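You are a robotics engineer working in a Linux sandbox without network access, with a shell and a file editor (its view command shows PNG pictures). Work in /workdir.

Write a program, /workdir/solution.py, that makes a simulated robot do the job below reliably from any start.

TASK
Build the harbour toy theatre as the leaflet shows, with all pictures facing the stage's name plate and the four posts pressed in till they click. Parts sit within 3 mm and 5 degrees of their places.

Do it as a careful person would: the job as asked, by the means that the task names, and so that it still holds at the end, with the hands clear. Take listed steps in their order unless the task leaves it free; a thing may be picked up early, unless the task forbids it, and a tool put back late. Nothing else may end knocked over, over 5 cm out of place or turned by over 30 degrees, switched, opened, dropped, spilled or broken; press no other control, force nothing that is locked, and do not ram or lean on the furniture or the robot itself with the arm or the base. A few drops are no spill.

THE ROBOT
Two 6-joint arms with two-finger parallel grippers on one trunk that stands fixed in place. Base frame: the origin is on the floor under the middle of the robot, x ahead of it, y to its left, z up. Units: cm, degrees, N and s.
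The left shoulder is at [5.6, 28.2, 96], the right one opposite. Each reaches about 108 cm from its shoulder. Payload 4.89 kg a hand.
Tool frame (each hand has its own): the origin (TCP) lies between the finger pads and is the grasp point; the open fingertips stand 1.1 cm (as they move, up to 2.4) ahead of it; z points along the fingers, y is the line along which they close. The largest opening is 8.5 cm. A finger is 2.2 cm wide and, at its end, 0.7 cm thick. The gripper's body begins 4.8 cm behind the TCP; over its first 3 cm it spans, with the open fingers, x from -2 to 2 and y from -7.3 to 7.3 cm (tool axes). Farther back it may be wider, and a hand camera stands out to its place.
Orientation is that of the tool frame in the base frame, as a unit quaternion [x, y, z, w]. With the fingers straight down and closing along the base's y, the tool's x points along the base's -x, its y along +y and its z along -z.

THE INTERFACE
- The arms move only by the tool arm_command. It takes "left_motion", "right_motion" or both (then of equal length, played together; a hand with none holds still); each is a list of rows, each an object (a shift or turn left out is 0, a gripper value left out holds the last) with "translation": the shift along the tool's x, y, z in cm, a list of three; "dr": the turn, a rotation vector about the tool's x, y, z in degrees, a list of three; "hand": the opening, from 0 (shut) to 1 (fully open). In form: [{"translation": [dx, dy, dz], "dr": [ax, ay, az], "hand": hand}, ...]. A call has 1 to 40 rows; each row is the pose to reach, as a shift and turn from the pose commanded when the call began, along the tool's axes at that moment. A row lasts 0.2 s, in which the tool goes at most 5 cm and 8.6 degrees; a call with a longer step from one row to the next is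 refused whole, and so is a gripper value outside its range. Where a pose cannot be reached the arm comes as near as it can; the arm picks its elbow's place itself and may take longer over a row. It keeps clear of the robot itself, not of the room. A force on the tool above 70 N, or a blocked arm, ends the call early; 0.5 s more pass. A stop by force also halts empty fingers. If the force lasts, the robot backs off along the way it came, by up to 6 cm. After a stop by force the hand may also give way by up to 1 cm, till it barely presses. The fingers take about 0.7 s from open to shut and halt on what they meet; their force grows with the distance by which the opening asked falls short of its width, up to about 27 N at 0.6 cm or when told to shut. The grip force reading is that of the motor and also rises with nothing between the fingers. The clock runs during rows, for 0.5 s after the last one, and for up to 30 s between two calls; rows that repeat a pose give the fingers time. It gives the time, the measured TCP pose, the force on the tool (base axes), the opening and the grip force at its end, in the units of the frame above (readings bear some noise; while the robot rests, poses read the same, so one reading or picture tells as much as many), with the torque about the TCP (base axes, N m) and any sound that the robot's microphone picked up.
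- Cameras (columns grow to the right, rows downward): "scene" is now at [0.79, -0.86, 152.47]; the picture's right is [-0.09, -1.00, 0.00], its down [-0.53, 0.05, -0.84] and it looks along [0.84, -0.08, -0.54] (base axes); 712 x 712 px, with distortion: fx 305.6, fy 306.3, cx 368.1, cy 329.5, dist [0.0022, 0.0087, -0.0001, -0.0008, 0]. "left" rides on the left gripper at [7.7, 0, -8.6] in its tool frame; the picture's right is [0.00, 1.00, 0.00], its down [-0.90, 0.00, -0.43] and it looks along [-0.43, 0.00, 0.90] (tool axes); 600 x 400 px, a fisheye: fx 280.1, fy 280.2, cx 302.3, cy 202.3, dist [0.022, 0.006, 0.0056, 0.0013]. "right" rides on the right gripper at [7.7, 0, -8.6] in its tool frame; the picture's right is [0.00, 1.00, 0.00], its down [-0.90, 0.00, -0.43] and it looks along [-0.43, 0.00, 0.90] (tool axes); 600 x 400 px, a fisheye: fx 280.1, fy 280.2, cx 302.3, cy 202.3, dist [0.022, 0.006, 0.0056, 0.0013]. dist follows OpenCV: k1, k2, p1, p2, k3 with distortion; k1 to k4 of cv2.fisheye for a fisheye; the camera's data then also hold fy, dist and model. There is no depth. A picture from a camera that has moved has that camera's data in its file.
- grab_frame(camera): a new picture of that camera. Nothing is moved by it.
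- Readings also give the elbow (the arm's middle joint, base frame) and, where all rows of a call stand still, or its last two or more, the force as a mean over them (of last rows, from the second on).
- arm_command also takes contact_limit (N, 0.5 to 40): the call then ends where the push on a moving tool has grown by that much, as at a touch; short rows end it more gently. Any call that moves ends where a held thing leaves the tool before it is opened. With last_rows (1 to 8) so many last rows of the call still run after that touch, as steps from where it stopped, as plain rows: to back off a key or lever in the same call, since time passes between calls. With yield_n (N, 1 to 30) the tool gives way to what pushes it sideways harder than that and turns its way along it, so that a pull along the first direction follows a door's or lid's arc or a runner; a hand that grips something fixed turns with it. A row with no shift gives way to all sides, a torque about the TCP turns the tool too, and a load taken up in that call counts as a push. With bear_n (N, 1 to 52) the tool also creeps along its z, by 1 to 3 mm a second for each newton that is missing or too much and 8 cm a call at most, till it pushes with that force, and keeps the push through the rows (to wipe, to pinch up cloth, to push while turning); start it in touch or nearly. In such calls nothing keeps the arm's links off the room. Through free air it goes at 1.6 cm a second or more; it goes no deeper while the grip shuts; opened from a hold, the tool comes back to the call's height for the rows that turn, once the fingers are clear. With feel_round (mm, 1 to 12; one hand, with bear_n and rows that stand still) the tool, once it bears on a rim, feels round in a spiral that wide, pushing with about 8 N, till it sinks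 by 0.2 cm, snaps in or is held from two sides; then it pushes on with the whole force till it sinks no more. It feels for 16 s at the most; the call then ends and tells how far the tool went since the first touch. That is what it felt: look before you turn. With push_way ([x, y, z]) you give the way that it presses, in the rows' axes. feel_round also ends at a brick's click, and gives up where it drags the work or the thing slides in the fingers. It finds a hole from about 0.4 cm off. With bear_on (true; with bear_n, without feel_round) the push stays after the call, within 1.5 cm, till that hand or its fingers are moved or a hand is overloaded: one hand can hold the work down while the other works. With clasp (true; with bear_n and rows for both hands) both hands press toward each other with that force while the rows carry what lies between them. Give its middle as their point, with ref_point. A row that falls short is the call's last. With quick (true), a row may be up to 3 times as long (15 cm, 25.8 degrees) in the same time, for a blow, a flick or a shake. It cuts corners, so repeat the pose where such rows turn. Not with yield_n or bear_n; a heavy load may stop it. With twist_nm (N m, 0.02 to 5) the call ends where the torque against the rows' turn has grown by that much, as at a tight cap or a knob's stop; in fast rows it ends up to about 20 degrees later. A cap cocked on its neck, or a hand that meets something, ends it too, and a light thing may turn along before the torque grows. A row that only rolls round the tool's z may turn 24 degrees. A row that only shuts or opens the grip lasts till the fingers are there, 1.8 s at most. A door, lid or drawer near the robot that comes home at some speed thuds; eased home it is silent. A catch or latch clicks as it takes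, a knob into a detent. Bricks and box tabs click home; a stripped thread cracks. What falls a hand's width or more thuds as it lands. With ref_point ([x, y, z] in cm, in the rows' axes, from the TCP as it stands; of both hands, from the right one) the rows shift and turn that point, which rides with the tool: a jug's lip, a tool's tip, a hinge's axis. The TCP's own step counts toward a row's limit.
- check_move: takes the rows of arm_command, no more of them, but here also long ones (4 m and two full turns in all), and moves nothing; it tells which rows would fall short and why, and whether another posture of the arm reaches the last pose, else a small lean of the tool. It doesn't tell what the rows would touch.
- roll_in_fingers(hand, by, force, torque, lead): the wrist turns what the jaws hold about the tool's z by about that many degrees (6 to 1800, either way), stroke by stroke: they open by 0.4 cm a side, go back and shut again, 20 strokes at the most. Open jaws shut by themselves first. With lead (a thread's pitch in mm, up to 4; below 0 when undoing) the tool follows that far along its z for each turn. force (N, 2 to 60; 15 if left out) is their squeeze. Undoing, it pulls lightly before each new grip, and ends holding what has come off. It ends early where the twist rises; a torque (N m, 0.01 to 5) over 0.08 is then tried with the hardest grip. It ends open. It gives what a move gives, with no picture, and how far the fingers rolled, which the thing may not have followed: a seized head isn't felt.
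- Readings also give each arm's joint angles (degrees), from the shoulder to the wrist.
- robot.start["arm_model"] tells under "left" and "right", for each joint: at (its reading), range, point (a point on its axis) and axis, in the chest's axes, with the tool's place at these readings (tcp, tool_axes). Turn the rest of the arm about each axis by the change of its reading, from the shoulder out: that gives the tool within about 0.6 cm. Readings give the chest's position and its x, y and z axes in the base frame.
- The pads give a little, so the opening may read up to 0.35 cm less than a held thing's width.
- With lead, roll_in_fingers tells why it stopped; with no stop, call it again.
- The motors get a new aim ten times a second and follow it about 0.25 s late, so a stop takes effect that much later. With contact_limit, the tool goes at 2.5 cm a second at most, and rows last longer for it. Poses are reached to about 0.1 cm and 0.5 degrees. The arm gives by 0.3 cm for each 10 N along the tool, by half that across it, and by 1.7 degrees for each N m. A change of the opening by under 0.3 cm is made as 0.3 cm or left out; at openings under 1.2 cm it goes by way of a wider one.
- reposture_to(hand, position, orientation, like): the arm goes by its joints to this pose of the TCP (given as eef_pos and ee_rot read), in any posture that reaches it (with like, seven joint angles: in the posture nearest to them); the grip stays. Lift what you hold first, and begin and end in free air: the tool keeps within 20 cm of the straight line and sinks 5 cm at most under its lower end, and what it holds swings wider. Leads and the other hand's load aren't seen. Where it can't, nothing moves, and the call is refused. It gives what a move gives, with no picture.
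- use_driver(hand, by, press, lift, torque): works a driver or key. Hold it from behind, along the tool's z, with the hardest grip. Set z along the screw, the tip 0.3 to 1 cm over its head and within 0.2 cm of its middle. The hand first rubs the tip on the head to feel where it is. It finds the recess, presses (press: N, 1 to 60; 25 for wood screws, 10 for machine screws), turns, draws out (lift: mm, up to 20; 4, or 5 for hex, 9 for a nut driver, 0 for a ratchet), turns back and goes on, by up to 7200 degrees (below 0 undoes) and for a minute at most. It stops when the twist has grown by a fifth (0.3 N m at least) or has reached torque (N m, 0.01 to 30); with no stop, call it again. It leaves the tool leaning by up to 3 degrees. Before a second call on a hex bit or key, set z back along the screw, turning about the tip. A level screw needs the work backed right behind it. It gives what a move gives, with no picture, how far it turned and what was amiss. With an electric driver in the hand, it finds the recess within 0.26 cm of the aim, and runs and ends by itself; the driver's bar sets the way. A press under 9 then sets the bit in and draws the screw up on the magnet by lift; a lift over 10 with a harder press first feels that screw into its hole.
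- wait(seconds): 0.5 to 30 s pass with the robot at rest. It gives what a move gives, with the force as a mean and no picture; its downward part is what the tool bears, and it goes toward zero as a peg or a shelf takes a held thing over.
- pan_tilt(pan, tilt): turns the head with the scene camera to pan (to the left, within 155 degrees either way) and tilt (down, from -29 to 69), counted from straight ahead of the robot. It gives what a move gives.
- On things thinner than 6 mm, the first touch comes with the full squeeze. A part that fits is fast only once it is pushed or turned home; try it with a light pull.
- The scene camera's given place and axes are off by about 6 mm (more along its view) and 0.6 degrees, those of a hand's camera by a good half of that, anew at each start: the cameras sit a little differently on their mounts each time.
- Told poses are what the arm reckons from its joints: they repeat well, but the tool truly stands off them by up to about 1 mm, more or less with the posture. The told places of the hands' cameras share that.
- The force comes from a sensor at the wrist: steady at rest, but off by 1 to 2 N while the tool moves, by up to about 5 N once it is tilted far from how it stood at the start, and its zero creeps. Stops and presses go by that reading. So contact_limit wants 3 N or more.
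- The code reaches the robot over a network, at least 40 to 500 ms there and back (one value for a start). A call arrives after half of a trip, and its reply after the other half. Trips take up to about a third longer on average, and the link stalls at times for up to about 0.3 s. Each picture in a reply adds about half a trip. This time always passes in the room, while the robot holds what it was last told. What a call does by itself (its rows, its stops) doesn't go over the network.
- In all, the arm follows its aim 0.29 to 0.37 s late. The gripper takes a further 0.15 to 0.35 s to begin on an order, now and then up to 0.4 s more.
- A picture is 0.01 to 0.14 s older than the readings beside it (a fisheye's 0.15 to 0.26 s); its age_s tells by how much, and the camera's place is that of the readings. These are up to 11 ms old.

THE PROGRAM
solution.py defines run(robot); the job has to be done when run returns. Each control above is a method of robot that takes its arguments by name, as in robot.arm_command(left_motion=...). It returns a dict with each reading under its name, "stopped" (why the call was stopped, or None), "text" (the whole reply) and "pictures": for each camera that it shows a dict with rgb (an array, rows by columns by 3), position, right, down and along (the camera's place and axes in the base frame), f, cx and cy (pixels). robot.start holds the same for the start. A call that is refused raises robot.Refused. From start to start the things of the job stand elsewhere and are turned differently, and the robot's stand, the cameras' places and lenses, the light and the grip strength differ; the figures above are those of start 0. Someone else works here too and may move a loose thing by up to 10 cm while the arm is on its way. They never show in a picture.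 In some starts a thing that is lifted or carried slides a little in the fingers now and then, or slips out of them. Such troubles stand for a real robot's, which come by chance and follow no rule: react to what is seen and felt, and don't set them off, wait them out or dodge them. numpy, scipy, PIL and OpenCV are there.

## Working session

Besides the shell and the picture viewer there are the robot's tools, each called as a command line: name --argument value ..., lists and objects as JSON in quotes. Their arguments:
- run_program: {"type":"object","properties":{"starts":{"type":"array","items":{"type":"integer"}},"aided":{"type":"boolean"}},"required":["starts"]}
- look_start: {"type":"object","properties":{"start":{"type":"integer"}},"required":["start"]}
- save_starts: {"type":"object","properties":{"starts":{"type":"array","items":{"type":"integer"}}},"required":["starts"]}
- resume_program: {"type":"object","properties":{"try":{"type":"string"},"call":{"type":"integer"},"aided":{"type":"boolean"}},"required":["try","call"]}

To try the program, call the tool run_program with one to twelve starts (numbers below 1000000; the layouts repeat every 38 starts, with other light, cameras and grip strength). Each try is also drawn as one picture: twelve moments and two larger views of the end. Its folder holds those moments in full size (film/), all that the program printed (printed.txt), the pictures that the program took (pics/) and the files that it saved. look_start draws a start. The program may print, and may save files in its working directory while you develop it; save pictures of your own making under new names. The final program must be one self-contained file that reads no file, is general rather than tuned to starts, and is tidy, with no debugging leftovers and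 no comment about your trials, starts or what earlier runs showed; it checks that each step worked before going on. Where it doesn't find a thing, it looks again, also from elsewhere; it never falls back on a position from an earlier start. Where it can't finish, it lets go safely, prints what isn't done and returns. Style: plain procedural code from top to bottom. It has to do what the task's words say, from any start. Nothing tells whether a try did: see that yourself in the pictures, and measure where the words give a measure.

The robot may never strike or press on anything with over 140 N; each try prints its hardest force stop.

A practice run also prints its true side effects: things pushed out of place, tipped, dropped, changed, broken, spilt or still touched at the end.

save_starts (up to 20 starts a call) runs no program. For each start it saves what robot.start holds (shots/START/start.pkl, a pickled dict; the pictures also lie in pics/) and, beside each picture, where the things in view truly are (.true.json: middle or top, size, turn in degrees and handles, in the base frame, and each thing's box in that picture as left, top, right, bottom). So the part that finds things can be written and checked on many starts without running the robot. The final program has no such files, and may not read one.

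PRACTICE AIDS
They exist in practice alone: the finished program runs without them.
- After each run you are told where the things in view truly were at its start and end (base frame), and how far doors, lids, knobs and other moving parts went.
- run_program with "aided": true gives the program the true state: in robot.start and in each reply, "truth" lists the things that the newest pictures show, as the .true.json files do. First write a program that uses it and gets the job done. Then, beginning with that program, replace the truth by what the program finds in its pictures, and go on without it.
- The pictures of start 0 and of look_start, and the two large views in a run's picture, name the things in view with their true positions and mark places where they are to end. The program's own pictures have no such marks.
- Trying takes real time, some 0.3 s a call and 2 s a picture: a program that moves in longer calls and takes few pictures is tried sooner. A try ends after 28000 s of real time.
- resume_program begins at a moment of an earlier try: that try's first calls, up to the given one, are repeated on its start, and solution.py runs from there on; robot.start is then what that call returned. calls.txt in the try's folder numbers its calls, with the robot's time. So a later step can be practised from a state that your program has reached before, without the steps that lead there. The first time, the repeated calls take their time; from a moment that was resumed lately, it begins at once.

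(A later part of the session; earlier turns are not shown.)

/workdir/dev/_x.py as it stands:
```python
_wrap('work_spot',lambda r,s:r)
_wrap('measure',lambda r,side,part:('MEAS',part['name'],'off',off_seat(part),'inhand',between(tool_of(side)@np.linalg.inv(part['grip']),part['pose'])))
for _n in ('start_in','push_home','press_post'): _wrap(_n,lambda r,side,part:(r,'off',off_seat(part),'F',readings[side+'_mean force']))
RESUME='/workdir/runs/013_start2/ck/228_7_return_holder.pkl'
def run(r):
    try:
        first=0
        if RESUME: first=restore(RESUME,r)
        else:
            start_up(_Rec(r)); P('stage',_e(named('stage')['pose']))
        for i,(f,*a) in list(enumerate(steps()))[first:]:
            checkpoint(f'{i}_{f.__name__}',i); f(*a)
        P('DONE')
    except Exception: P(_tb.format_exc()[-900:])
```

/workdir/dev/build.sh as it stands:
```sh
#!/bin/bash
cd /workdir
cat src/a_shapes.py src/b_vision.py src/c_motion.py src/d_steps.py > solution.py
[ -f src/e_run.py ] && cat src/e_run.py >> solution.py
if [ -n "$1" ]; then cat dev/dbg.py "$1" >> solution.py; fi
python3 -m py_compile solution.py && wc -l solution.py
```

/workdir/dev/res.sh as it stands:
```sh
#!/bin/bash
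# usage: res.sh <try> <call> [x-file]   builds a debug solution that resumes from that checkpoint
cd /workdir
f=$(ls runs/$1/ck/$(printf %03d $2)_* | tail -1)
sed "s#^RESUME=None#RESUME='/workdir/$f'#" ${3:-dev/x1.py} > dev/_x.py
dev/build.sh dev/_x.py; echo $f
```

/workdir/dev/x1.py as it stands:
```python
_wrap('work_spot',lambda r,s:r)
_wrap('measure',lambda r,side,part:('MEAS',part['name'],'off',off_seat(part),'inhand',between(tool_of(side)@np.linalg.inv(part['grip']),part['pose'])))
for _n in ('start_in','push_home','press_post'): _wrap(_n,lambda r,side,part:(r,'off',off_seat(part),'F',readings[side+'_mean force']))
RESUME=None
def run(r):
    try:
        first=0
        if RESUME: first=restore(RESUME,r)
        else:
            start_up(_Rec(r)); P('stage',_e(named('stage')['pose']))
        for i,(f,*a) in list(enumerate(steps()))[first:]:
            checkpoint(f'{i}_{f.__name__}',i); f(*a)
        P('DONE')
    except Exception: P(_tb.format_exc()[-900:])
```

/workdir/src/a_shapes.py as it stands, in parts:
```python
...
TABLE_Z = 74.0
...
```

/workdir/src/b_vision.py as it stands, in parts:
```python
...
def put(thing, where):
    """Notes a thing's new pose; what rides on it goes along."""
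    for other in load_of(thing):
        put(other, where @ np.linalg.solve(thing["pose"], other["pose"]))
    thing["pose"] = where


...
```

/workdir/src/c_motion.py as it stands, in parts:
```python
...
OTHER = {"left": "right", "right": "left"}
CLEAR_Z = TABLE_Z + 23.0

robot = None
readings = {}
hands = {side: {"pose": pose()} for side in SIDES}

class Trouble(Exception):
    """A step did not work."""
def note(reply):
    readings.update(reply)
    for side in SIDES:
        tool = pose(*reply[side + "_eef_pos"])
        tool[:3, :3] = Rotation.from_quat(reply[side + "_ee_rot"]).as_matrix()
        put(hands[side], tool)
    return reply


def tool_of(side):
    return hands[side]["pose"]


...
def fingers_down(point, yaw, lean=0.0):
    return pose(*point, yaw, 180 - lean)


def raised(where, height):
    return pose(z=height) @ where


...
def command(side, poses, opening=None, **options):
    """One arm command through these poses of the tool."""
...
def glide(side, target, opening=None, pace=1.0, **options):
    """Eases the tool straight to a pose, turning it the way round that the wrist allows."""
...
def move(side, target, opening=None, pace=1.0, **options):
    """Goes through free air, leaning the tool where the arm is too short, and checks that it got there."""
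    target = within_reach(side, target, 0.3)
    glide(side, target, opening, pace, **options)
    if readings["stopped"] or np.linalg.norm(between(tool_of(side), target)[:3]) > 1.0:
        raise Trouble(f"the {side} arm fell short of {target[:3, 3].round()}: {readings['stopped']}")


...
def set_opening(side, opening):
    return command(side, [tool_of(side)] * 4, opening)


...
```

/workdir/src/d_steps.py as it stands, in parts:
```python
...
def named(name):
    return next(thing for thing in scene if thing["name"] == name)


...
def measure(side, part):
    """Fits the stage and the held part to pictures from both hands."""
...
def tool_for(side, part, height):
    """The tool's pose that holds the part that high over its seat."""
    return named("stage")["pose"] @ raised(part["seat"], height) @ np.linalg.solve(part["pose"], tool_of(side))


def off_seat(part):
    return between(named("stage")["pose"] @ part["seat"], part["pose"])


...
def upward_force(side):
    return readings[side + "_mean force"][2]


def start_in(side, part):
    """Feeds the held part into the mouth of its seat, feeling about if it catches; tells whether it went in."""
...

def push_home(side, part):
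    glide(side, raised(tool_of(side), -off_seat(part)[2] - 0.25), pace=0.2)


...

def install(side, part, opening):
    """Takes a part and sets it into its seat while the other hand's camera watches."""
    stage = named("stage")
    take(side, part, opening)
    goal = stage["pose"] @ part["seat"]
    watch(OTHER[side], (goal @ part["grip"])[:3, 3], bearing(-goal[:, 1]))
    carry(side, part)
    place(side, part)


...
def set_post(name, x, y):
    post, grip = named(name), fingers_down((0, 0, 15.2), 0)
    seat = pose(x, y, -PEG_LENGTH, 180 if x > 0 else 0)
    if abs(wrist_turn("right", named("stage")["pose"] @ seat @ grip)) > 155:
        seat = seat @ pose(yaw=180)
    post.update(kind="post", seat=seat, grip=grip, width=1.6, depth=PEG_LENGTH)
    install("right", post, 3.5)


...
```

```bash
cd /workdir && cut -c1-330 runs/014_start2/log.txt | head -90
```

```text
[228] CHECKPOINT 7_return_holder time 501.1 cpu 1
[232] align ([232], [('holder', ([ 82.76,  18.21,  74.  , -87.75,   0.13,   0.09]))], ([0.73]))
[232] search ('holder', 0.85, ([ 82.69,  18.06,  74.  , -88.38,   0.  ,   0.  ]))
[232] align ([232], [('holder', ([ 82.76,  18.21,  73.99, -87.75,   0.12,   0.1 ]))], ([0.72]))
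[233] arm_command l {'contact_limit': 8} [82.83, 18.16, 76.99] F [-0.3, 0.4, 1.2] w 8.51 stopped in row 3 (left hand): the force on the tool changed by as much as w 
[238] align ([238], [('holder', ([ 90.52,  15.99,  73.94, -87.75,   0.02,  -0.02]))], ([0.86]))
[238] search ('holder', 0.76, ([ 90.51,  16.06,  74.  , -87.75,   0.  ,   0.  ]))
[238] align ([238], [('holder', ([ 90.52,  15.99,  73.94, -87.75,   0.02,  -0.02]))], ([0.86]))
[238] CHECKPOINT 8_park time 520.5 cpu 2
[239] CHECKPOINT 9_set_post time 526.5 cpu 2
[242] align ([242], [('tray', ([ 91.56, -41.81,  74.11, -88.01,   0.31,  -0.36]))], ([0.72]))
[242] search ('tray', 0.85, ([ 91.79, -41.95,  74.  , -87.41,   0.  ,   0.  ]))
[242] align ([242], [('tray', ([ 91.56, -41.81,  74.12, -88.03,   0.31,  -0.36]))], ([0.72]))
[242] align ([242], [('post 1', ([ 81.28, -33.23,  74.63, -88.02,   0.27,  -0.36]))], ([0.78]))
[243] arm_command r {'contact_limit': 10} [81.41, -33.27, 96.64] F [0.59, -0.38, 0.2] w 3.56  
[244] align ([244], [('tray', ([ 91.58, -41.8 ,  74.12, -87.99,   0.3 ,  -0.36]))], ([0.68]))
[244] search ('tray', 0.89, ([ 91.72, -41.95,  74.  , -87.65,   0.  ,   0.  ]))
[244] align ([244], [('tray', ([ 91.58, -41.8 ,  74.12, -87.98,   0.3 ,  -0.36]))], ([0.68]))
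[244] align ([244], [('post 1', ([ 81.33, -33.28,  74.62, -87.99,   0.14,  -0.26]))], ([0.75]))
[246] arm_command r {'contact_limit': 8} [81.42, -33.32, 89.79] F [1.07, -0.74, 0.35] w 3.56  
[253] align ([252, 253], [('stage', ([62.35, -4.44, 75.9 , 30.93, -0.  ,  0.  ]))], ([0.76]))
[253] search ('stage', 0.82, ([62.34, -4.42, 76.  , 31.49,  0.  ,  0.  ]))
[253] align ([252, 253], [('stage', ([62.35, -4.44, 75.9 , 30.93, -0.  ,  0.  ]))], ([0.76]))
[253] align ([252, 253], [('post 1', ([50.33, -4.83, 91.66, 31.1 , -0.35, -0.07]))], ([0.49]))
[253] search ('post 1', 0.73, ([50.39, -4.83, 91.59, 31.1 ,  0.1 , -0.06]))
[253] align ([252, 253], [('post 1', ([50.34, -4.82, 91.65, 31.1 , -0.3 , -0.07]))], ([0.49]))
[253] align ([252, 253], [('stage', ([62.35, -4.44, 75.91, 30.94,  0.  ,  0.01])), ('post 1', ([50.34, -4.8 , 91.6 , 31.1 , -0.18, -0.07]))], ([0.76, 0.49]))
[253] measure ('MEAS', 'post 1', 'off', ([ 0.01,  0.07, 16.89, -0.07, -0.18,  0.16]), 'inhand', ([ 0.06,  0.05, -0.14, -0.01,  0.05, -0.  ]))
[254] arm_command r {'contact_limit': 10} [50.29, -4.93, 92.06] F [0.95, -0.56, 0.04] w 1.57  
[256] align ([255, 256], [('stage', ([62.43, -4.4 , 75.89, 30.99, -0.01, -0.01]))], ([0.76]))
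[256] search ('stage', 0.83, ([62.35, -4.44, 76.  , 30.94,  0.  ,  0.  ]))
[256] align ([255, 256], [('stage', ([62.43, -4.4 , 75.89, 30.99, -0.01, -0.01]))], ([0.76]))
[256] align ([255, 256], [('post 1', ([50.35, -4.87, 76.84, 31.1 , -0.29, -0.07]))], ([0.59]))
[256] search ('post 1', 0.85, ([50.45, -4.85, 76.67, 31.1 , -0.49, -0.06]))
[256] align ([255, 256], [('post 1', ([50.35, -4.87, 76.83, 31.1 , -0.28, -0.07]))], ([0.59]))
[256] align ([255, 256], [('stage', ([62.42, -4.4 , 75.9 , 31.03, -0.01,  0.01])), ('post 1', ([50.39, -4.82, 76.68, 31.1 , -0.04, -0.07]))], ([0.77, 0.59]))
[256] measure ('MEAS', 'post 1', 'off', ([-0.03,  0.03,  1.98, -0.07, -0.04,  0.08]), 'inhand', ([ 0.08,  0.06, -0.19, -0.01,  0.18, -0.  ]))
[258] start_in (True, 'off', ([-0.02,  0.01,  0.64,  0.16,  0.38, -0.43]), 'F', [1.05, -1.04, 0.12])
[259] push_home (None, 'off', ([ 0.03,  0.01,  0.21,  0.16,  0.38, -0.43]), 'F', [0.21, -1.16, 9.18])
[260] arm_command r {'bear_n': 50} [50.54, -4.86, 88.46] F [-1.81, -2.98, 36.99] w 1.57  heard: snap
[261] press_post (None, 'off', ([ 0.26, -0.02, -1.62,  0.01, -0.18, -0.29]), 'F', [-3.06, -3.9, 48.03])
[263] align ([262, 263], [('stage', ([62.48, -4.39, 75.91, 30.82,  0.03, -0.01]))], ([0.72]))
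[263] search ('stage', 0.78, ([62.29, -4.47, 76.  , 30.42,  0.  ,  0.  ]))
[263] align ([262, 263], [('stage', ([62.48, -4.39, 75.91, 30.82,  0.03, -0.01]))], ([0.72]))
[263] align ([262, 263], [('post 1', ([50.4 , -4.9 , 73.26, 30.74,  0.21,  0.01]))], ([0.47]))
[263] search ('post 1', 0.8, ([50.56, -4.84, 73.18, 30.74, -0.82,  0.02]))
[263] align ([262, 263], [('post 1', ([50.39, -4.91, 73.28, 30.74,  0.21,  0.01]))], ([0.45]))
[263] align ([262, 263], [('stage', ([62.47, -4.39, 75.91, 30.85,  0.05, -0.01])), ('post 1', ([50.49, -4.83, 73.17, 30.74,  0.15,  0.01]))], ([0.73, 0.47]))
[263] measure ('MEAS', 'post 1', 'off', ([-0.02, -0.03, -1.55,  0.03,  0.1 , -0.11]), 'inhand', ([-0.13,  0.05, -0.09, -0.01,  0.51, -0.  ]))
[265] Traceback (most recent call last):
  File "solution.py", line 1132, in run
    checkpoint(f'{i}_{f.__name__}',i); f(*a)
                                       ~^^^^
  File "solution.py", line 1008, in set_post
    install("right", post, 3.5)
    ~~~~~~~^^^^^^^^^^^^^^^^^^^^
  File "solution.py", line 986, in install
    place(side, part)
    ~~~~~^^^^^^^^^^^^
  File "solution.py", line 976, in place
    move(side, raised(tool_of(side), 5), pace=0.5)
    ~~~~^^^^^^^^^^^^^^^^^^^^^^^^^^^^^^^^^^^^^^^^^^
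  File "solution.py", line 595, in move
    raise Trouble(f"the {side} arm fell short of {target[:3, 3].round()}: {readings['stopped']}")
<run_path>.Trouble: the right arm fell short of [51. -5. 94.]: None
```

```bash
cd /workdir && python3 - <<'EOF'
p='src/c_motion.py'; s=open(p).read()
s=s.replace("readings = {}\n","readings, sounds = {}, []\n")
s=s.replace("""    readings.update(reply)
""","""    readings.update(reply)
    sounds.extend(line for line in reply.get("text", "").splitlines() if line.startswith("heard"))
""")
open(p,'w').write(s)
p='src/d_steps.py'; s=open(p).read()
old=s[s.index("def push_home"):s.index("def install")]
new='''def ease(side):
    """Takes back the push that the arm's give still holds."""
    command(side, [raised(tool_of(side), GIVE * max(upward_force(side) - 2, 0))] * 4)


def push_home(side, part):
    """Pushes the held part down into its seat; tells whether it is in."""
    glide(side, raised(tool_of(side), -off_seat(part)[2] - 0.2), pace=0.2)
    if part["kind"] == "post":
        for _ in range(3):
            if not clicked():
                command(side, [tool_of(side)] * 10, bear_n=50)
                command(side, [tool_of(side)] * 3)
        ease(side)
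        return clicked()
    ease(side)
    measure(side, part)
    miss = off_seat(part)
    ends = np.abs(part["points"][:, 0]).max()
    return np.abs(miss[:2]).max() < 0.3 and miss[2] + ends * np.radians(abs(miss[4])) < 0.6


def clicked():
    return any("snap" in sound or "click" in sound for sound in sounds)


def place(side, part):
    """Sets the held part into its seat and lets go once it is in."""
    measure(side, part)
    sounds.clear()
    for _ in range(4):
        move(side, tool_for(side, part, part["depth"] + 0.8), contact_limit=10)
        measure(side, part)
        if start_in(side, part) and push_home(side, part):
            break
        glide(side, raised(tool_of(side), part["depth"] + 1.5 - off_seat(part)[2]), pace=0.4)
        measure(side, part)
    else:
        raise Trouble(f"the {part['name']} doesn't go into its place")
    set_opening(side, part["width"] + 1.0)
    part["on"] = named("stage")
    put(part, part["on"]["pose"] @ part["seat"])
    move(side, raised(tool_of(side), 5), pace=0.5)


'''
s=s.replace(old,new).replace("fingers_down((0, 0, 15.2), 0)","fingers_down((0, 0, 14.3), 0)")
open(p,'w').write(s)
p='src/c_motion.py'; s=open(p).read()
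s=s.replace("CLEAR_Z = TABLE_Z + 23.0\n","CLEAR_Z = TABLE_Z + 23.0\nGIVE = 0.03\n"); open(p,'w').write(s)
p='dev/dbg.py'; s=open(p).read()
s=s.replace("('start_in','push_home','press_post')","('start_in','push_home')")
open(p,'w').write(s)
EOF
sed -i "s/^RESUME=None/RESUME=None\n_D['all']=1/" dev/x1.py; dev/res.sh 014_start2 239
```

```text
1144 solution.py
runs/014_start2/ck/239_9_set_post.pkl
```

resume_program --try "014_start2" --call 239

```text
start 2: the program crashed; ended at 527 s after 0 calls; force stops 0; side effects: none; picture: runs/015_start2/film.png
truly, at the start (base frame, cm): toy theatre stage middle [88.9, -11.0, 75.0], turned 32.0 degrees; low wave flat middle [85.4, 15.4, 76.8], turned -87.0 degrees; sailing boat flat middle [92.4, 15.8, 80.5], turned -87.0 degrees; high wave flat middle [81.9, 15.2, 78.0], turned -87.0 degrees; harbour houses flat middle [88.9, 15.6, 79.9], turned -87.0 degrees; lighthouse hill flat middle [95.9, 16.0, 81.7], turned -87.0 degrees; night sky flat middle [99.4, 16.2, 82.4], turned -87.0 degrees; blue side rail middle [87.0, -40.2, 74.8], turned -89.0 degrees; blue side rail middle [92.2, -44.0, 74.8], turned -87.0 degrees; plain back beam middle [97.1, -41.8, 74.8], turned -88.0 degrees; sunburst front beam middle [102.1, -41.7, 76.6], turned -88.0 degrees; red theatre post middle [81.4, -33.4, 83.7], turned -88.0 degrees; red theatre post middle [81.6, -39.4, 83.7], turned -88.0 degrees; red theatre post middle [81.8, -45.4, 83.7], turned -88.0 degrees; red theatre post middle [82.0, -51.4, 83.7], turned -88.0 degrees; theatre frame tray middle [91.7, -42.0, 74.8], turned -88.0 degrees
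truly, at the end (base frame, cm): toy theatre stage middle [62.5, -4.5, 75.0], turned 31.0 degrees; low wave flat middle [65.2, -9.0, 77.0], turned 31.0 degrees; sailing boat flat middle [64.1, -7.1, 80.7], turned 31.0 degrees; high wave flat middle [63.0, -5.4, 78.2], turned 31.0 degrees; harbour houses flat middle [62.0, -3.6, 80.1], turned 31.0 degrees; lighthouse hill flat middle [60.9, -1.8, 81.9], turned 31.0 degrees; night sky flat middle [59.8, 0.0, 82.6], turned 31.0 degrees; blue side rail middle [87.0, -40.2, 74.8], turned -89.0 degrees; blue side rail middle [92.2, -44.0, 74.8], turned -87.0 degrees; plain back beam middle [97.1, -41.8, 74.8], turned -88.0 degrees; sunburst front beam middle [102.1, -41.7, 76.6], turned -88.0 degrees; red theatre post middle [81.4, -33.4, 83.7], turned -88.0 degrees; red theatre post middle [81.6, -39.4, 83.7], turned -88.0 degrees; red theatre post middle [81.8, -45.4, 83.7], turned -88.0 degrees; red theatre post middle [82.0, -51.4, 83.7], turned -88.0 degrees; theatre frame tray middle [91.7, -42.0, 74.8], turned -88.0 degrees
Traceback (most recent call last):
  File "solution.py", line 1132, in <module>
    for _n in ('start_in','push_home','press_post'): _wrap(_n,lambda r,side,part:(r,'off',off_seat(part),'F',readings[side+'_mean force']))
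                                                     ~~~~~^^^^^^^^^^^^^^^^^^^^^^^^^^^^^^^^^^^^^^^^^^^^^^^^^^^^^^^^^^^^^^^^^^^^^^^^^^^^^^^^^
  File "solution.py", line 1124, in _wrap
    f=globals()[name]
      ~~~~~~~~~^^^^^^
KeyError: 'press_post'
```

```bash
cd /workdir && sed -i "s/('start_in','push_home','press_post')/('start_in','push_home')/" dev/x1.py && cat > dev/build.sh <<'EOF'
#!/bin/bash
cd /workdir
cat src/a_shapes.py src/b_vision.py src/c_motion.py src/d_steps.py > solution.py
[ -f src/e_run.py ] && cat src/e_run.py >> solution.py
if [ -n "$1" ]; then cat dev/dbg.py "$1" >> solution.py; fi
mkdir -p /tmp/chk && (cd /tmp/chk && python3 -c "import runpy; runpy.run_path('/workdir/solution.py')") && wc -l solution.py
EOF
dev/res.sh 014_start2 239
```

```text
1144 solution.py
runs/014_start2/ck/239_9_set_post.pkl
```

resume_program --try "014_start2" --call 239

```text
start 2: the program ran to its end; ended at 756 s after 96 calls; force stops 0; side effects: none; picture: runs/016_start2/film.png
truly, at the start (base frame, cm): toy theatre stage middle [88.9, -11.0, 75.0], turned 32.0 degrees; low wave flat middle [85.4, 15.4, 76.8], turned -87.0 degrees; sailing boat flat middle [92.4, 15.8, 80.5], turned -87.0 degrees; high wave flat middle [81.9, 15.2, 78.0], turned -87.0 degrees; harbour houses flat middle [88.9, 15.6, 79.9], turned -87.0 degrees; lighthouse hill flat middle [95.9, 16.0, 81.7], turned -87.0 degrees; night sky flat middle [99.4, 16.2, 82.4], turned -87.0 degrees; blue side rail middle [87.0, -40.2, 74.8], turned -89.0 degrees; blue side rail middle [92.2, -44.0, 74.8], turned -87.0 degrees; plain back beam middle [97.1, -41.8, 74.8], turned -88.0 degrees; sunburst front beam middle [102.1, -41.7, 76.6], turned -88.0 degrees; red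 theatre post middle [81.4, -33.4, 83.7], turned -88.0 degrees; red theatre post middle [81.6, -39.4, 83.7], turned -88.0 degrees; red theatre post middle [81.8, -45.4, 83.7], turned -88.0 degrees; red theatre post middle [82.0, -51.4, 83.7], turned -88.0 degrees; theatre frame tray middle [91.7, -42.0, 74.8], turned -88.0 degrees
truly, at the end (base frame, cm): toy theatre stage middle [62.5, -4.5, 75.0], turned 31.0 degrees; low wave flat middle [65.2, -9.0, 77.0], turned 31.0 degrees; sailing boat flat middle [64.1, -7.1, 80.7], turned 31.0 degrees; high wave flat middle [63.0, -5.4, 78.2], turned 31.0 degrees; harbour houses flat middle [61.9, -3.6, 80.1], turned 31.0 degrees; lighthouse hill flat middle [60.8, -1.8, 81.9], turned 31.0 degrees; night sky flat middle [59.8, 0.0, 82.6], turned 31.0 degrees; blue side rail middle [87.0, -40.2, 74.8], turned -89.0 degrees; blue side rail middle [92.2, -44.0, 74.8], turned -87.0 degrees; plain back beam middle [97.1, -41.8, 74.8], turned -88.0 degrees; sunburst front beam middle [102.1, -41.7, 76.6], turned -88.0 degrees; red theatre post middle [50.5, -4.9, 84.1], turned 31.0 degrees; red theatre post middle [68.5, 5.9, 84.1], turned 30.0 degrees; red theatre post middle [56.5, -14.9, 84.1], turned 31.0 degrees; red theatre post middle [74.5, -4.0, 84.1], turned 31.0 degrees; scenery holder middle [90.6, 16.0, 74.9], turned -88.0 degrees
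[335] Traceback (most recent call last):
  File "solution.py", line 1142, in run
    checkpoint(f'{i}_{f.__name__}',i); f(*a)
                                       ~^^^^
  File "solution.py", line 1017, in set_post
    install("right", post, 3.5)
    ~~~~~~~^^^^^^^^^^^^^^^^^^^^
  File "solution.py", line 995, in install
    place(side, part)
    ~~~~~^^^^^^^^^^^^
  File "solution.py", line 985, in place
    move(side, raised(tool_of(side), 5), pace=0.5)
    ~~~~^^^^^^^^^^^^^^^^^^^^^^^^^^^^^^^^^^^^^^^^^^
  File "solution.py", line 597, in move
    raise Trouble(f"the {side} arm fell short of {target[:3, 3].round()}: {readings['stopped']}")
<run_path>.Trouble: the right arm fell short of [75. -4. 94.]: None
```

```bash
cd /workdir && grep -vE "align|search" runs/016_start2/log.txt | cut -c1-200 | tail -92
```

```text
[259] arm_command r {} [50.37, -4.99, 89.38] F [0.23, -0.84, 9.82] w 1.6  
[260] arm_command r {'bear_n': 50} [50.47, -4.9, 88.45] F [-2.28, -3.33, 39.4] w 1.6  heard: snap
[261] arm_command r {} [50.47, -4.9, 88.45] F [-3.42, -3.98, 48.19] w 1.6  
[262] arm_command r {} [50.44, -4.92, 88.45] F [1.93, -0.61, 18.58] w 1.6  
[262] push_home (True, 'off', ([ 0.26,  0.01, -0.72,  0.05, -0.6 ,  0.09]), 'F', [1.93, -0.61, 18.58])
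[263] arm_command r {} [50.44, -4.92, 88.5] F [1.15, -0.62, 1.35] w 2.63  
[264] arm_command r {} [50.36, -4.96, 92.72] F [1.02, -0.74, -0.36] w 2.63  
[264] CHECKPOINT 10_set_post time 590.9 cpu 5
[265] arm_command r {} [50.36, -4.96, 96.98] F [0.82, -0.92, -0.21] w 2.63  
[266] arm_command r {} [81.5, -39.24, 98.09] F [0.77, -0.62, -0.02] w 3.53  
[268] arm_command r {'contact_limit': 10} [81.59, -39.35, 96.69] F [0.96, -0.84, 0.21] w 3.53  
[270] arm_command r {} [81.71, -39.34, 96.31] F [0.94, -0.83, 0.11] w 3.53  
[271] arm_command r {'contact_limit': 8} [81.55, -39.31, 88.85] F [1.09, -0.85, 0.27] w 3.53  
[272] arm_command r {} [81.55, -39.31, 88.86] F [1.06, -0.84, 0.45] w 1.6  
[273] arm_command l {} [60.68, 22.73, 100.85] F [-2.36, -0.09, 0.79] w 8.51  
[274] arm_command r {} [81.55, -39.33, 90.88] F [1.07, -0.98, -0.48] w 1.6  
[275] arm_command r {} [81.49, -39.39, 108.85] F [0.89, -0.83, -0.39] w 1.6  
[276] arm_command r {} [68.35, 5.98, 109.02] F [1.04, -1.28, -0.13] w 1.6  
[278] measure ('MEAS', 'post 2', 'off', ([-0.02,  0.14, 19.95,  0.17,  0.31,  0.61]), 'inhand', ([ 0.02,  0.08, -0.09, -0.01,  0.35, -0.  ]))
[279] arm_command r {'contact_limit': 10} [68.41, 5.84, 91.04] F [0.8, -0.66, 0.15] w 1.6  
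[281] measure ('MEAS', 'post 2', 'off', ([ 0.  , -0.09,  1.88, -0.08,  0.13,  0.07]), 'inhand', ([ 0.  ,  0.04, -0.13, -0.  ,  0.49, -0.  ]))
[282] arm_command r {} [68.32, 5.81, 90.66] F [1.0, -0.97, -0.1] w 1.6  
[283] arm_command r {} [68.33, 5.82, 89.88] F [0.97, -0.9, 0.18] w 1.6  
[283] start_in (True, 'off', ([-0.08, -0.07,  0.72, -0.08,  0.13, -0.51]), 'F', [0.97, -0.9, 0.18])
[284] arm_command r {} [68.39, 5.88, 89.26] F [0.78, -0.86, 6.55] w 1.6  heard: snap
[285] arm_command r {} [68.38, 5.88, 89.27] F [2.83, -0.68, 4.33] w 1.6  
[285] push_home (True, 'off', ([ 0.02, -0.05,  0.11, -0.11,  0.02, -0.51]), 'F', [2.83, -0.68, 4.33])
[286] arm_command r {} [68.38, 5.88, 89.27] F [0.82, -0.88, 0.56] w 2.63  
[287] arm_command r {} [68.3, 5.83, 94.07] F [1.02, -0.74, -0.11] w 2.63  
[287] CHECKPOINT 11_set_post time 645.0 cpu 9
[288] arm_command r {} [68.3, 5.85, 97.04] F [0.63, -1.01, -0.34] w 2.63  
[289] arm_command r {} [82.0, -45.28, 97.87] F [0.78, -0.51, -0.05] w 3.53  
[291] arm_command r {'contact_limit': 10} [81.76, -45.37, 96.61] F [0.97, -0.88, 0.4] w 3.53  
[293] arm_command r {} [81.85, -45.37, 96.28] F [0.91, -1.09, 0.35] w 3.53  
[294] arm_command r {'contact_limit': 8} [81.8, -45.37, 88.75] F [1.01, -0.83, 0.34] w 3.53  
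[295] arm_command r {} [81.8, -45.37, 88.75] F [0.99, -0.81, 0.4] w 1.6  
[296] arm_command l {} [48.61, 1.97, 100.71] F [-2.9, 0.53, 0.96] w 8.51  
[297] arm_command r {} [81.81, -45.37, 90.74] F [0.68, -0.66, -0.28] w 1.6  
[298] arm_command r {} [81.81, -45.21, 108.93] F [0.94, -0.76, -0.53] w 1.6  
[299] arm_command r {} [56.4, -14.77, 108.88] F [1.32, -1.08, 0.16] w 1.6  
[301] measure ('MEAS', 'post 3', 'off', ([ 0.19,  0.17, 19.82, -0.  , -0.32, -0.19]), 'inhand', ([ 0.1 ,  0.05, -0.05, -0.01, -0.17, -0.  ]))
[302] arm_command r {'contact_limit': 10} [56.37, -15.07, 91.05] F [1.16, -0.91, 0.16] w 1.6  
[304] measure ('MEAS', 'post 3', 'off', ([-0.06, -0.13,  2.  , -0.06, -0.32, -0.09]), 'inhand', ([ 0.12,  0.06, -0.09, -0.01, -0.11, -0.  ]))
[305] arm_command r {} [56.4, -14.89, 90.57] F [1.0, -1.08, 0.04] w 1.6  
[306] arm_command r {} [56.42, -14.86, 89.79] F [1.16, -0.82, 0.09] w 1.6  
[306] start_in (True, 'off', ([-0.09, -0.02,  0.74, -0.2 ,  0.44, -0.09]), 'F', [1.16, -0.82, 0.09])
[307] arm_command r {} [56.44, -14.85, 89.18] F [-1.15, -2.3, 9.27] w 1.6  heard: snap
[308] arm_command r {} [56.44, -14.85, 89.18] F [-0.7, -1.88, 5.21] w 1.6  
[308] push_home (True, 'off', ([-0.07, -0.02,  0.13, -0.2 ,  0.44,  0.02]), 'F', [-0.7, -1.88, 5.21])
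[309] arm_command r {} [56.43, -14.85, 89.18] F [0.76, -1.07, 0.17] w 2.63  
[310] arm_command r {} [56.39, -14.87, 94.04] F [1.17, -0.88, -0.31] w 2.63  
[310] CHECKPOINT 12_set_post time 698.7 cpu 13
[311] arm_command r {} [56.45, -14.89, 96.97] F [1.05, -1.03, 0.01] w 2.63  
[312] arm_command r {} [82.08, -51.29, 98.01] F [0.87, -0.53, -0.31] w 3.53  
[314] arm_command r {'contact_limit': 10} [82.06, -51.31, 96.71] F [1.07, -1.08, 0.32] w 3.53  
[316] arm_command r {} [81.98, -51.32, 96.31] F [0.94, -0.81, 0.41] w 3.53  
[317] arm_command r {'contact_limit': 8} [82.01, -51.34, 88.95] F [0.89, -0.97, 0.47] w 3.53  
[318] arm_command r {} [82.02, -51.35, 88.95] F [1.05, -0.99, 0.64] w 1.6  
[319] arm_command l {} [66.71, 12.65, 100.69] F [-2.54, -0.37, 0.71] w 8.51  
[320] arm_command r {} [82.03, -51.37, 90.97] F [0.91, -1.05, -0.38] w 1.6  
[321] arm_command r {} [82.01, -51.33, 108.83] F [1.05, -0.96, -0.09] w 1.6  
[322] arm_command r {} [74.4, -4.05, 108.87] F [1.18, -1.36, -0.14] w 1.6  
[324] measure ('MEAS', 'post 4', 'off', ([ 0.03,  0.05, 19.69, -0.08,  0.34,  0.01]), 'inhand', ([ 0.01,  0.12, -0.25, -0.02,  0.41, -0.  ]))
[325] arm_command r {'contact_limit': 10} [74.34, -4.11, 91.17] F [1.17, -1.21, 0.38] w 1.6  
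[327] measure ('MEAS', 'post 4', 'off', ([-0.15,  0.  ,  2.03, -0.15,  0.29,  0.18]), 'inhand', ([-0.02,  0.09, -0.23, -0.01,  0.41, -0.  ]))
[328] arm_command r {} [74.39, -4.2, 90.64] F [1.19, -0.91, 0.1] w 1.6  
[329] arm_command r {} [74.4, -4.2, 89.8] F [1.02, -1.26, 0.29] w 1.6  
[329] start_in (True, 'off', ([-0.09,  0.  ,  0.66,  0.26,  0.06,  0.18]), 'F', [1.02, -1.26, 0.29])
[330] arm_command r {} [74.43, -4.18, 89.47] F [0.17, -1.44, 10.2] w 1.6  
[331] arm_command r {'bear_n': 50} [74.56, -4.01, 88.46] F [-4.17, -2.26, 38.41] w 1.6  heard: snap
[332] arm_command r {} [74.57, -4.01, 88.46] F [-6.13, -3.18, 50.92] w 1.6  
[333] arm_command r {} [74.55, -4.02, 88.46] F [-0.89, -0.84, 23.5] w 1.6  
[333] push_home (True, 'off', ([ 0.31,  0.06, -0.68,  0.19, -0.63,  0.18]), 'F', [-0.89, -0.84, 23.5])
[334] arm_command r {} [74.59, -4.0, 88.51] F [0.89, -1.05, 2.75] w 2.63  
[335] arm_command r {} [74.45, -4.15, 92.24] F [0.79, -1.02, -0.2] w 2.63  
[335] Traceback (most recent call last):
  File "solution.py", line 1142, in run
    checkpoint(f'{i}_{f.__name__}',i); f(*a)
                                       ~^^^^
  File "solution.py", line 1017, in set_post
    install("right", post, 3.5)
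    ~~~~~~~^^^^^^^^^^^^^^^^^^^^
  File "solution.py", line 995, in install
    place(side, part)
    ~~~~~^^^^^^^^^^^^
  File "solution.py", line 985, in place
    move(side, raised(tool_of(side), 5), pace=0.5)
    ~~~~^^^^^^^^^^^^^^^^^^^^^^^^^^^^^^^^^^^^^^^^^^
  File "solution.py", line 597, in move
    raise Trouble(f"the {side} arm fell short of {target[:3, 3].round()}: {readings['stopped']}")
<run_path>.Trouble: the right arm fell short of [75. -4. 94.]: None
```

```bash
cd /workdir && python3 - <<'EOF'
p='src/d_steps.py'; s=open(p).read()
s=s.replace('''    command(side, [raised(tool_of(side), GIVE * max(upward_force(side) - 2, 0))] * 4)
''','''    for _ in range(3):
        if upward_force(side) > 4:
            command(side, [raised(tool_of(side), GIVE * upward_force(side))] * 4)
''')
s=s.replace('''        for _ in range(3):
            if not clicked():
                command(side, [tool_of(side)] * 10, bear_n=50)
                command(side, [tool_of(side)] * 3)
''','''        for _ in range(16):
            if not clicked() and upward_force(side) < 52:
                command(side, [raised(tool_of(side), -0.3)] * 5)
''')
open(p,'w').write(s)
EOF
sed -i 's/^GIVE = 0.03/GIVE = 0.04/' src/c_motion.py; dev/res.sh 016_start2 310
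```

```text
1145 solution.py
runs/016_start2/ck/310_12_set_post.pkl
```

resume_program --try "016_start2" --call 310

```text
start 2: the program ran to its end; ended at 1003 s after 158 calls; force stops 0; side effects: theatre beam is still touched; picture: runs/017_start2/film.png
truly, at the start (base frame, cm): toy theatre stage middle [88.9, -11.0, 75.0], turned 32.0 degrees; low wave flat middle [85.4, 15.4, 76.8], turned -87.0 degrees; sailing boat flat middle [92.4, 15.8, 80.5], turned -87.0 degrees; high wave flat middle [81.9, 15.2, 78.0], turned -87.0 degrees; harbour houses flat middle [88.9, 15.6, 79.9], turned -87.0 degrees; lighthouse hill flat middle [95.9, 16.0, 81.7], turned -87.0 degrees; night sky flat middle [99.4, 16.2, 82.4], turned -87.0 degrees; blue side rail middle [87.0, -40.2, 74.8], turned -89.0 degrees; blue side rail middle [92.2, -44.0, 74.8], turned -87.0 degrees; plain back beam middle [97.1, -41.8, 74.8], turned -88.0 degrees; sunburst front beam middle [102.1, -41.7, 76.6], turned -88.0 degrees; red theatre post middle [81.4, -33.4, 83.7], turned -88.0 degrees; red theatre post middle [81.6, -39.4, 83.7], turned -88.0 degrees; red theatre post middle [81.8, -45.4, 83.7], turned -88.0 degrees; red theatre post middle [82.0, -51.4, 83.7], turned -88.0 degrees; theatre frame tray middle [91.7, -42.0, 74.8], turned -88.0 degrees
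truly, at the end (base frame, cm): toy theatre stage middle [62.5, -4.7, 75.0], turned 32.0 degrees; low wave flat middle [65.3, -9.1, 77.0], turned 32.0 degrees; sailing boat flat middle [64.2, -7.3, 80.7], turned 32.0 degrees; high wave flat middle [63.1, -5.6, 78.2], turned 32.0 degrees; harbour houses flat middle [62.0, -3.8, 80.1], turned 32.0 degrees; lighthouse hill flat middle [60.9, -2.1, 81.9], turned 32.0 degrees; night sky flat middle [59.8, -0.3, 82.6], turned 32.0 degrees; blue side rail middle [53.6, -10.3, 91.5], turned -58.0 degrees; blue side rail middle [71.4, 0.9, 91.5], turned -57.0 degrees; plain back beam middle [59.5, 0.3, 95.2], turned 32.0 degrees; sunburst front beam middle [65.6, -9.5, 94.2], turned 32.0 degrees; red theatre post middle [50.5, -5.4, 84.1], turned 32.0 degrees; red theatre post middle [68.3, 5.8, 84.1], turned 31.0 degrees; red theatre post middle [56.7, -15.2, 84.1], turned 32.0 degrees; red theatre post middle [74.5, -4.1, 84.1], turned 32.0 degrees; scenery holder middle [90.6, 16.0, 74.9], turned -88.0 degrees
[468] Traceback (most recent call last):
  File "solution.py", line 1143, in run
    checkpoint(f'{i}_{f.__name__}',i); f(*a)
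                                       ~^^^^
  File "solution.py", line 1031, in set_bar
    install("right", bar, width + 1.4)
    ~~~~~~~^^^^^^^^^^^^^^^^^^^^^^^^^^^
  File "solution.py", line 996, in install
    place(side, part)
    ~~~~~^^^^^^^^^^^^
  File "solution.py", line 982, in place
    raise Trouble(f"the {part['name']} doesn't go into its place")
<run_path>.Trouble: the plain beam doesn't go into its place
```

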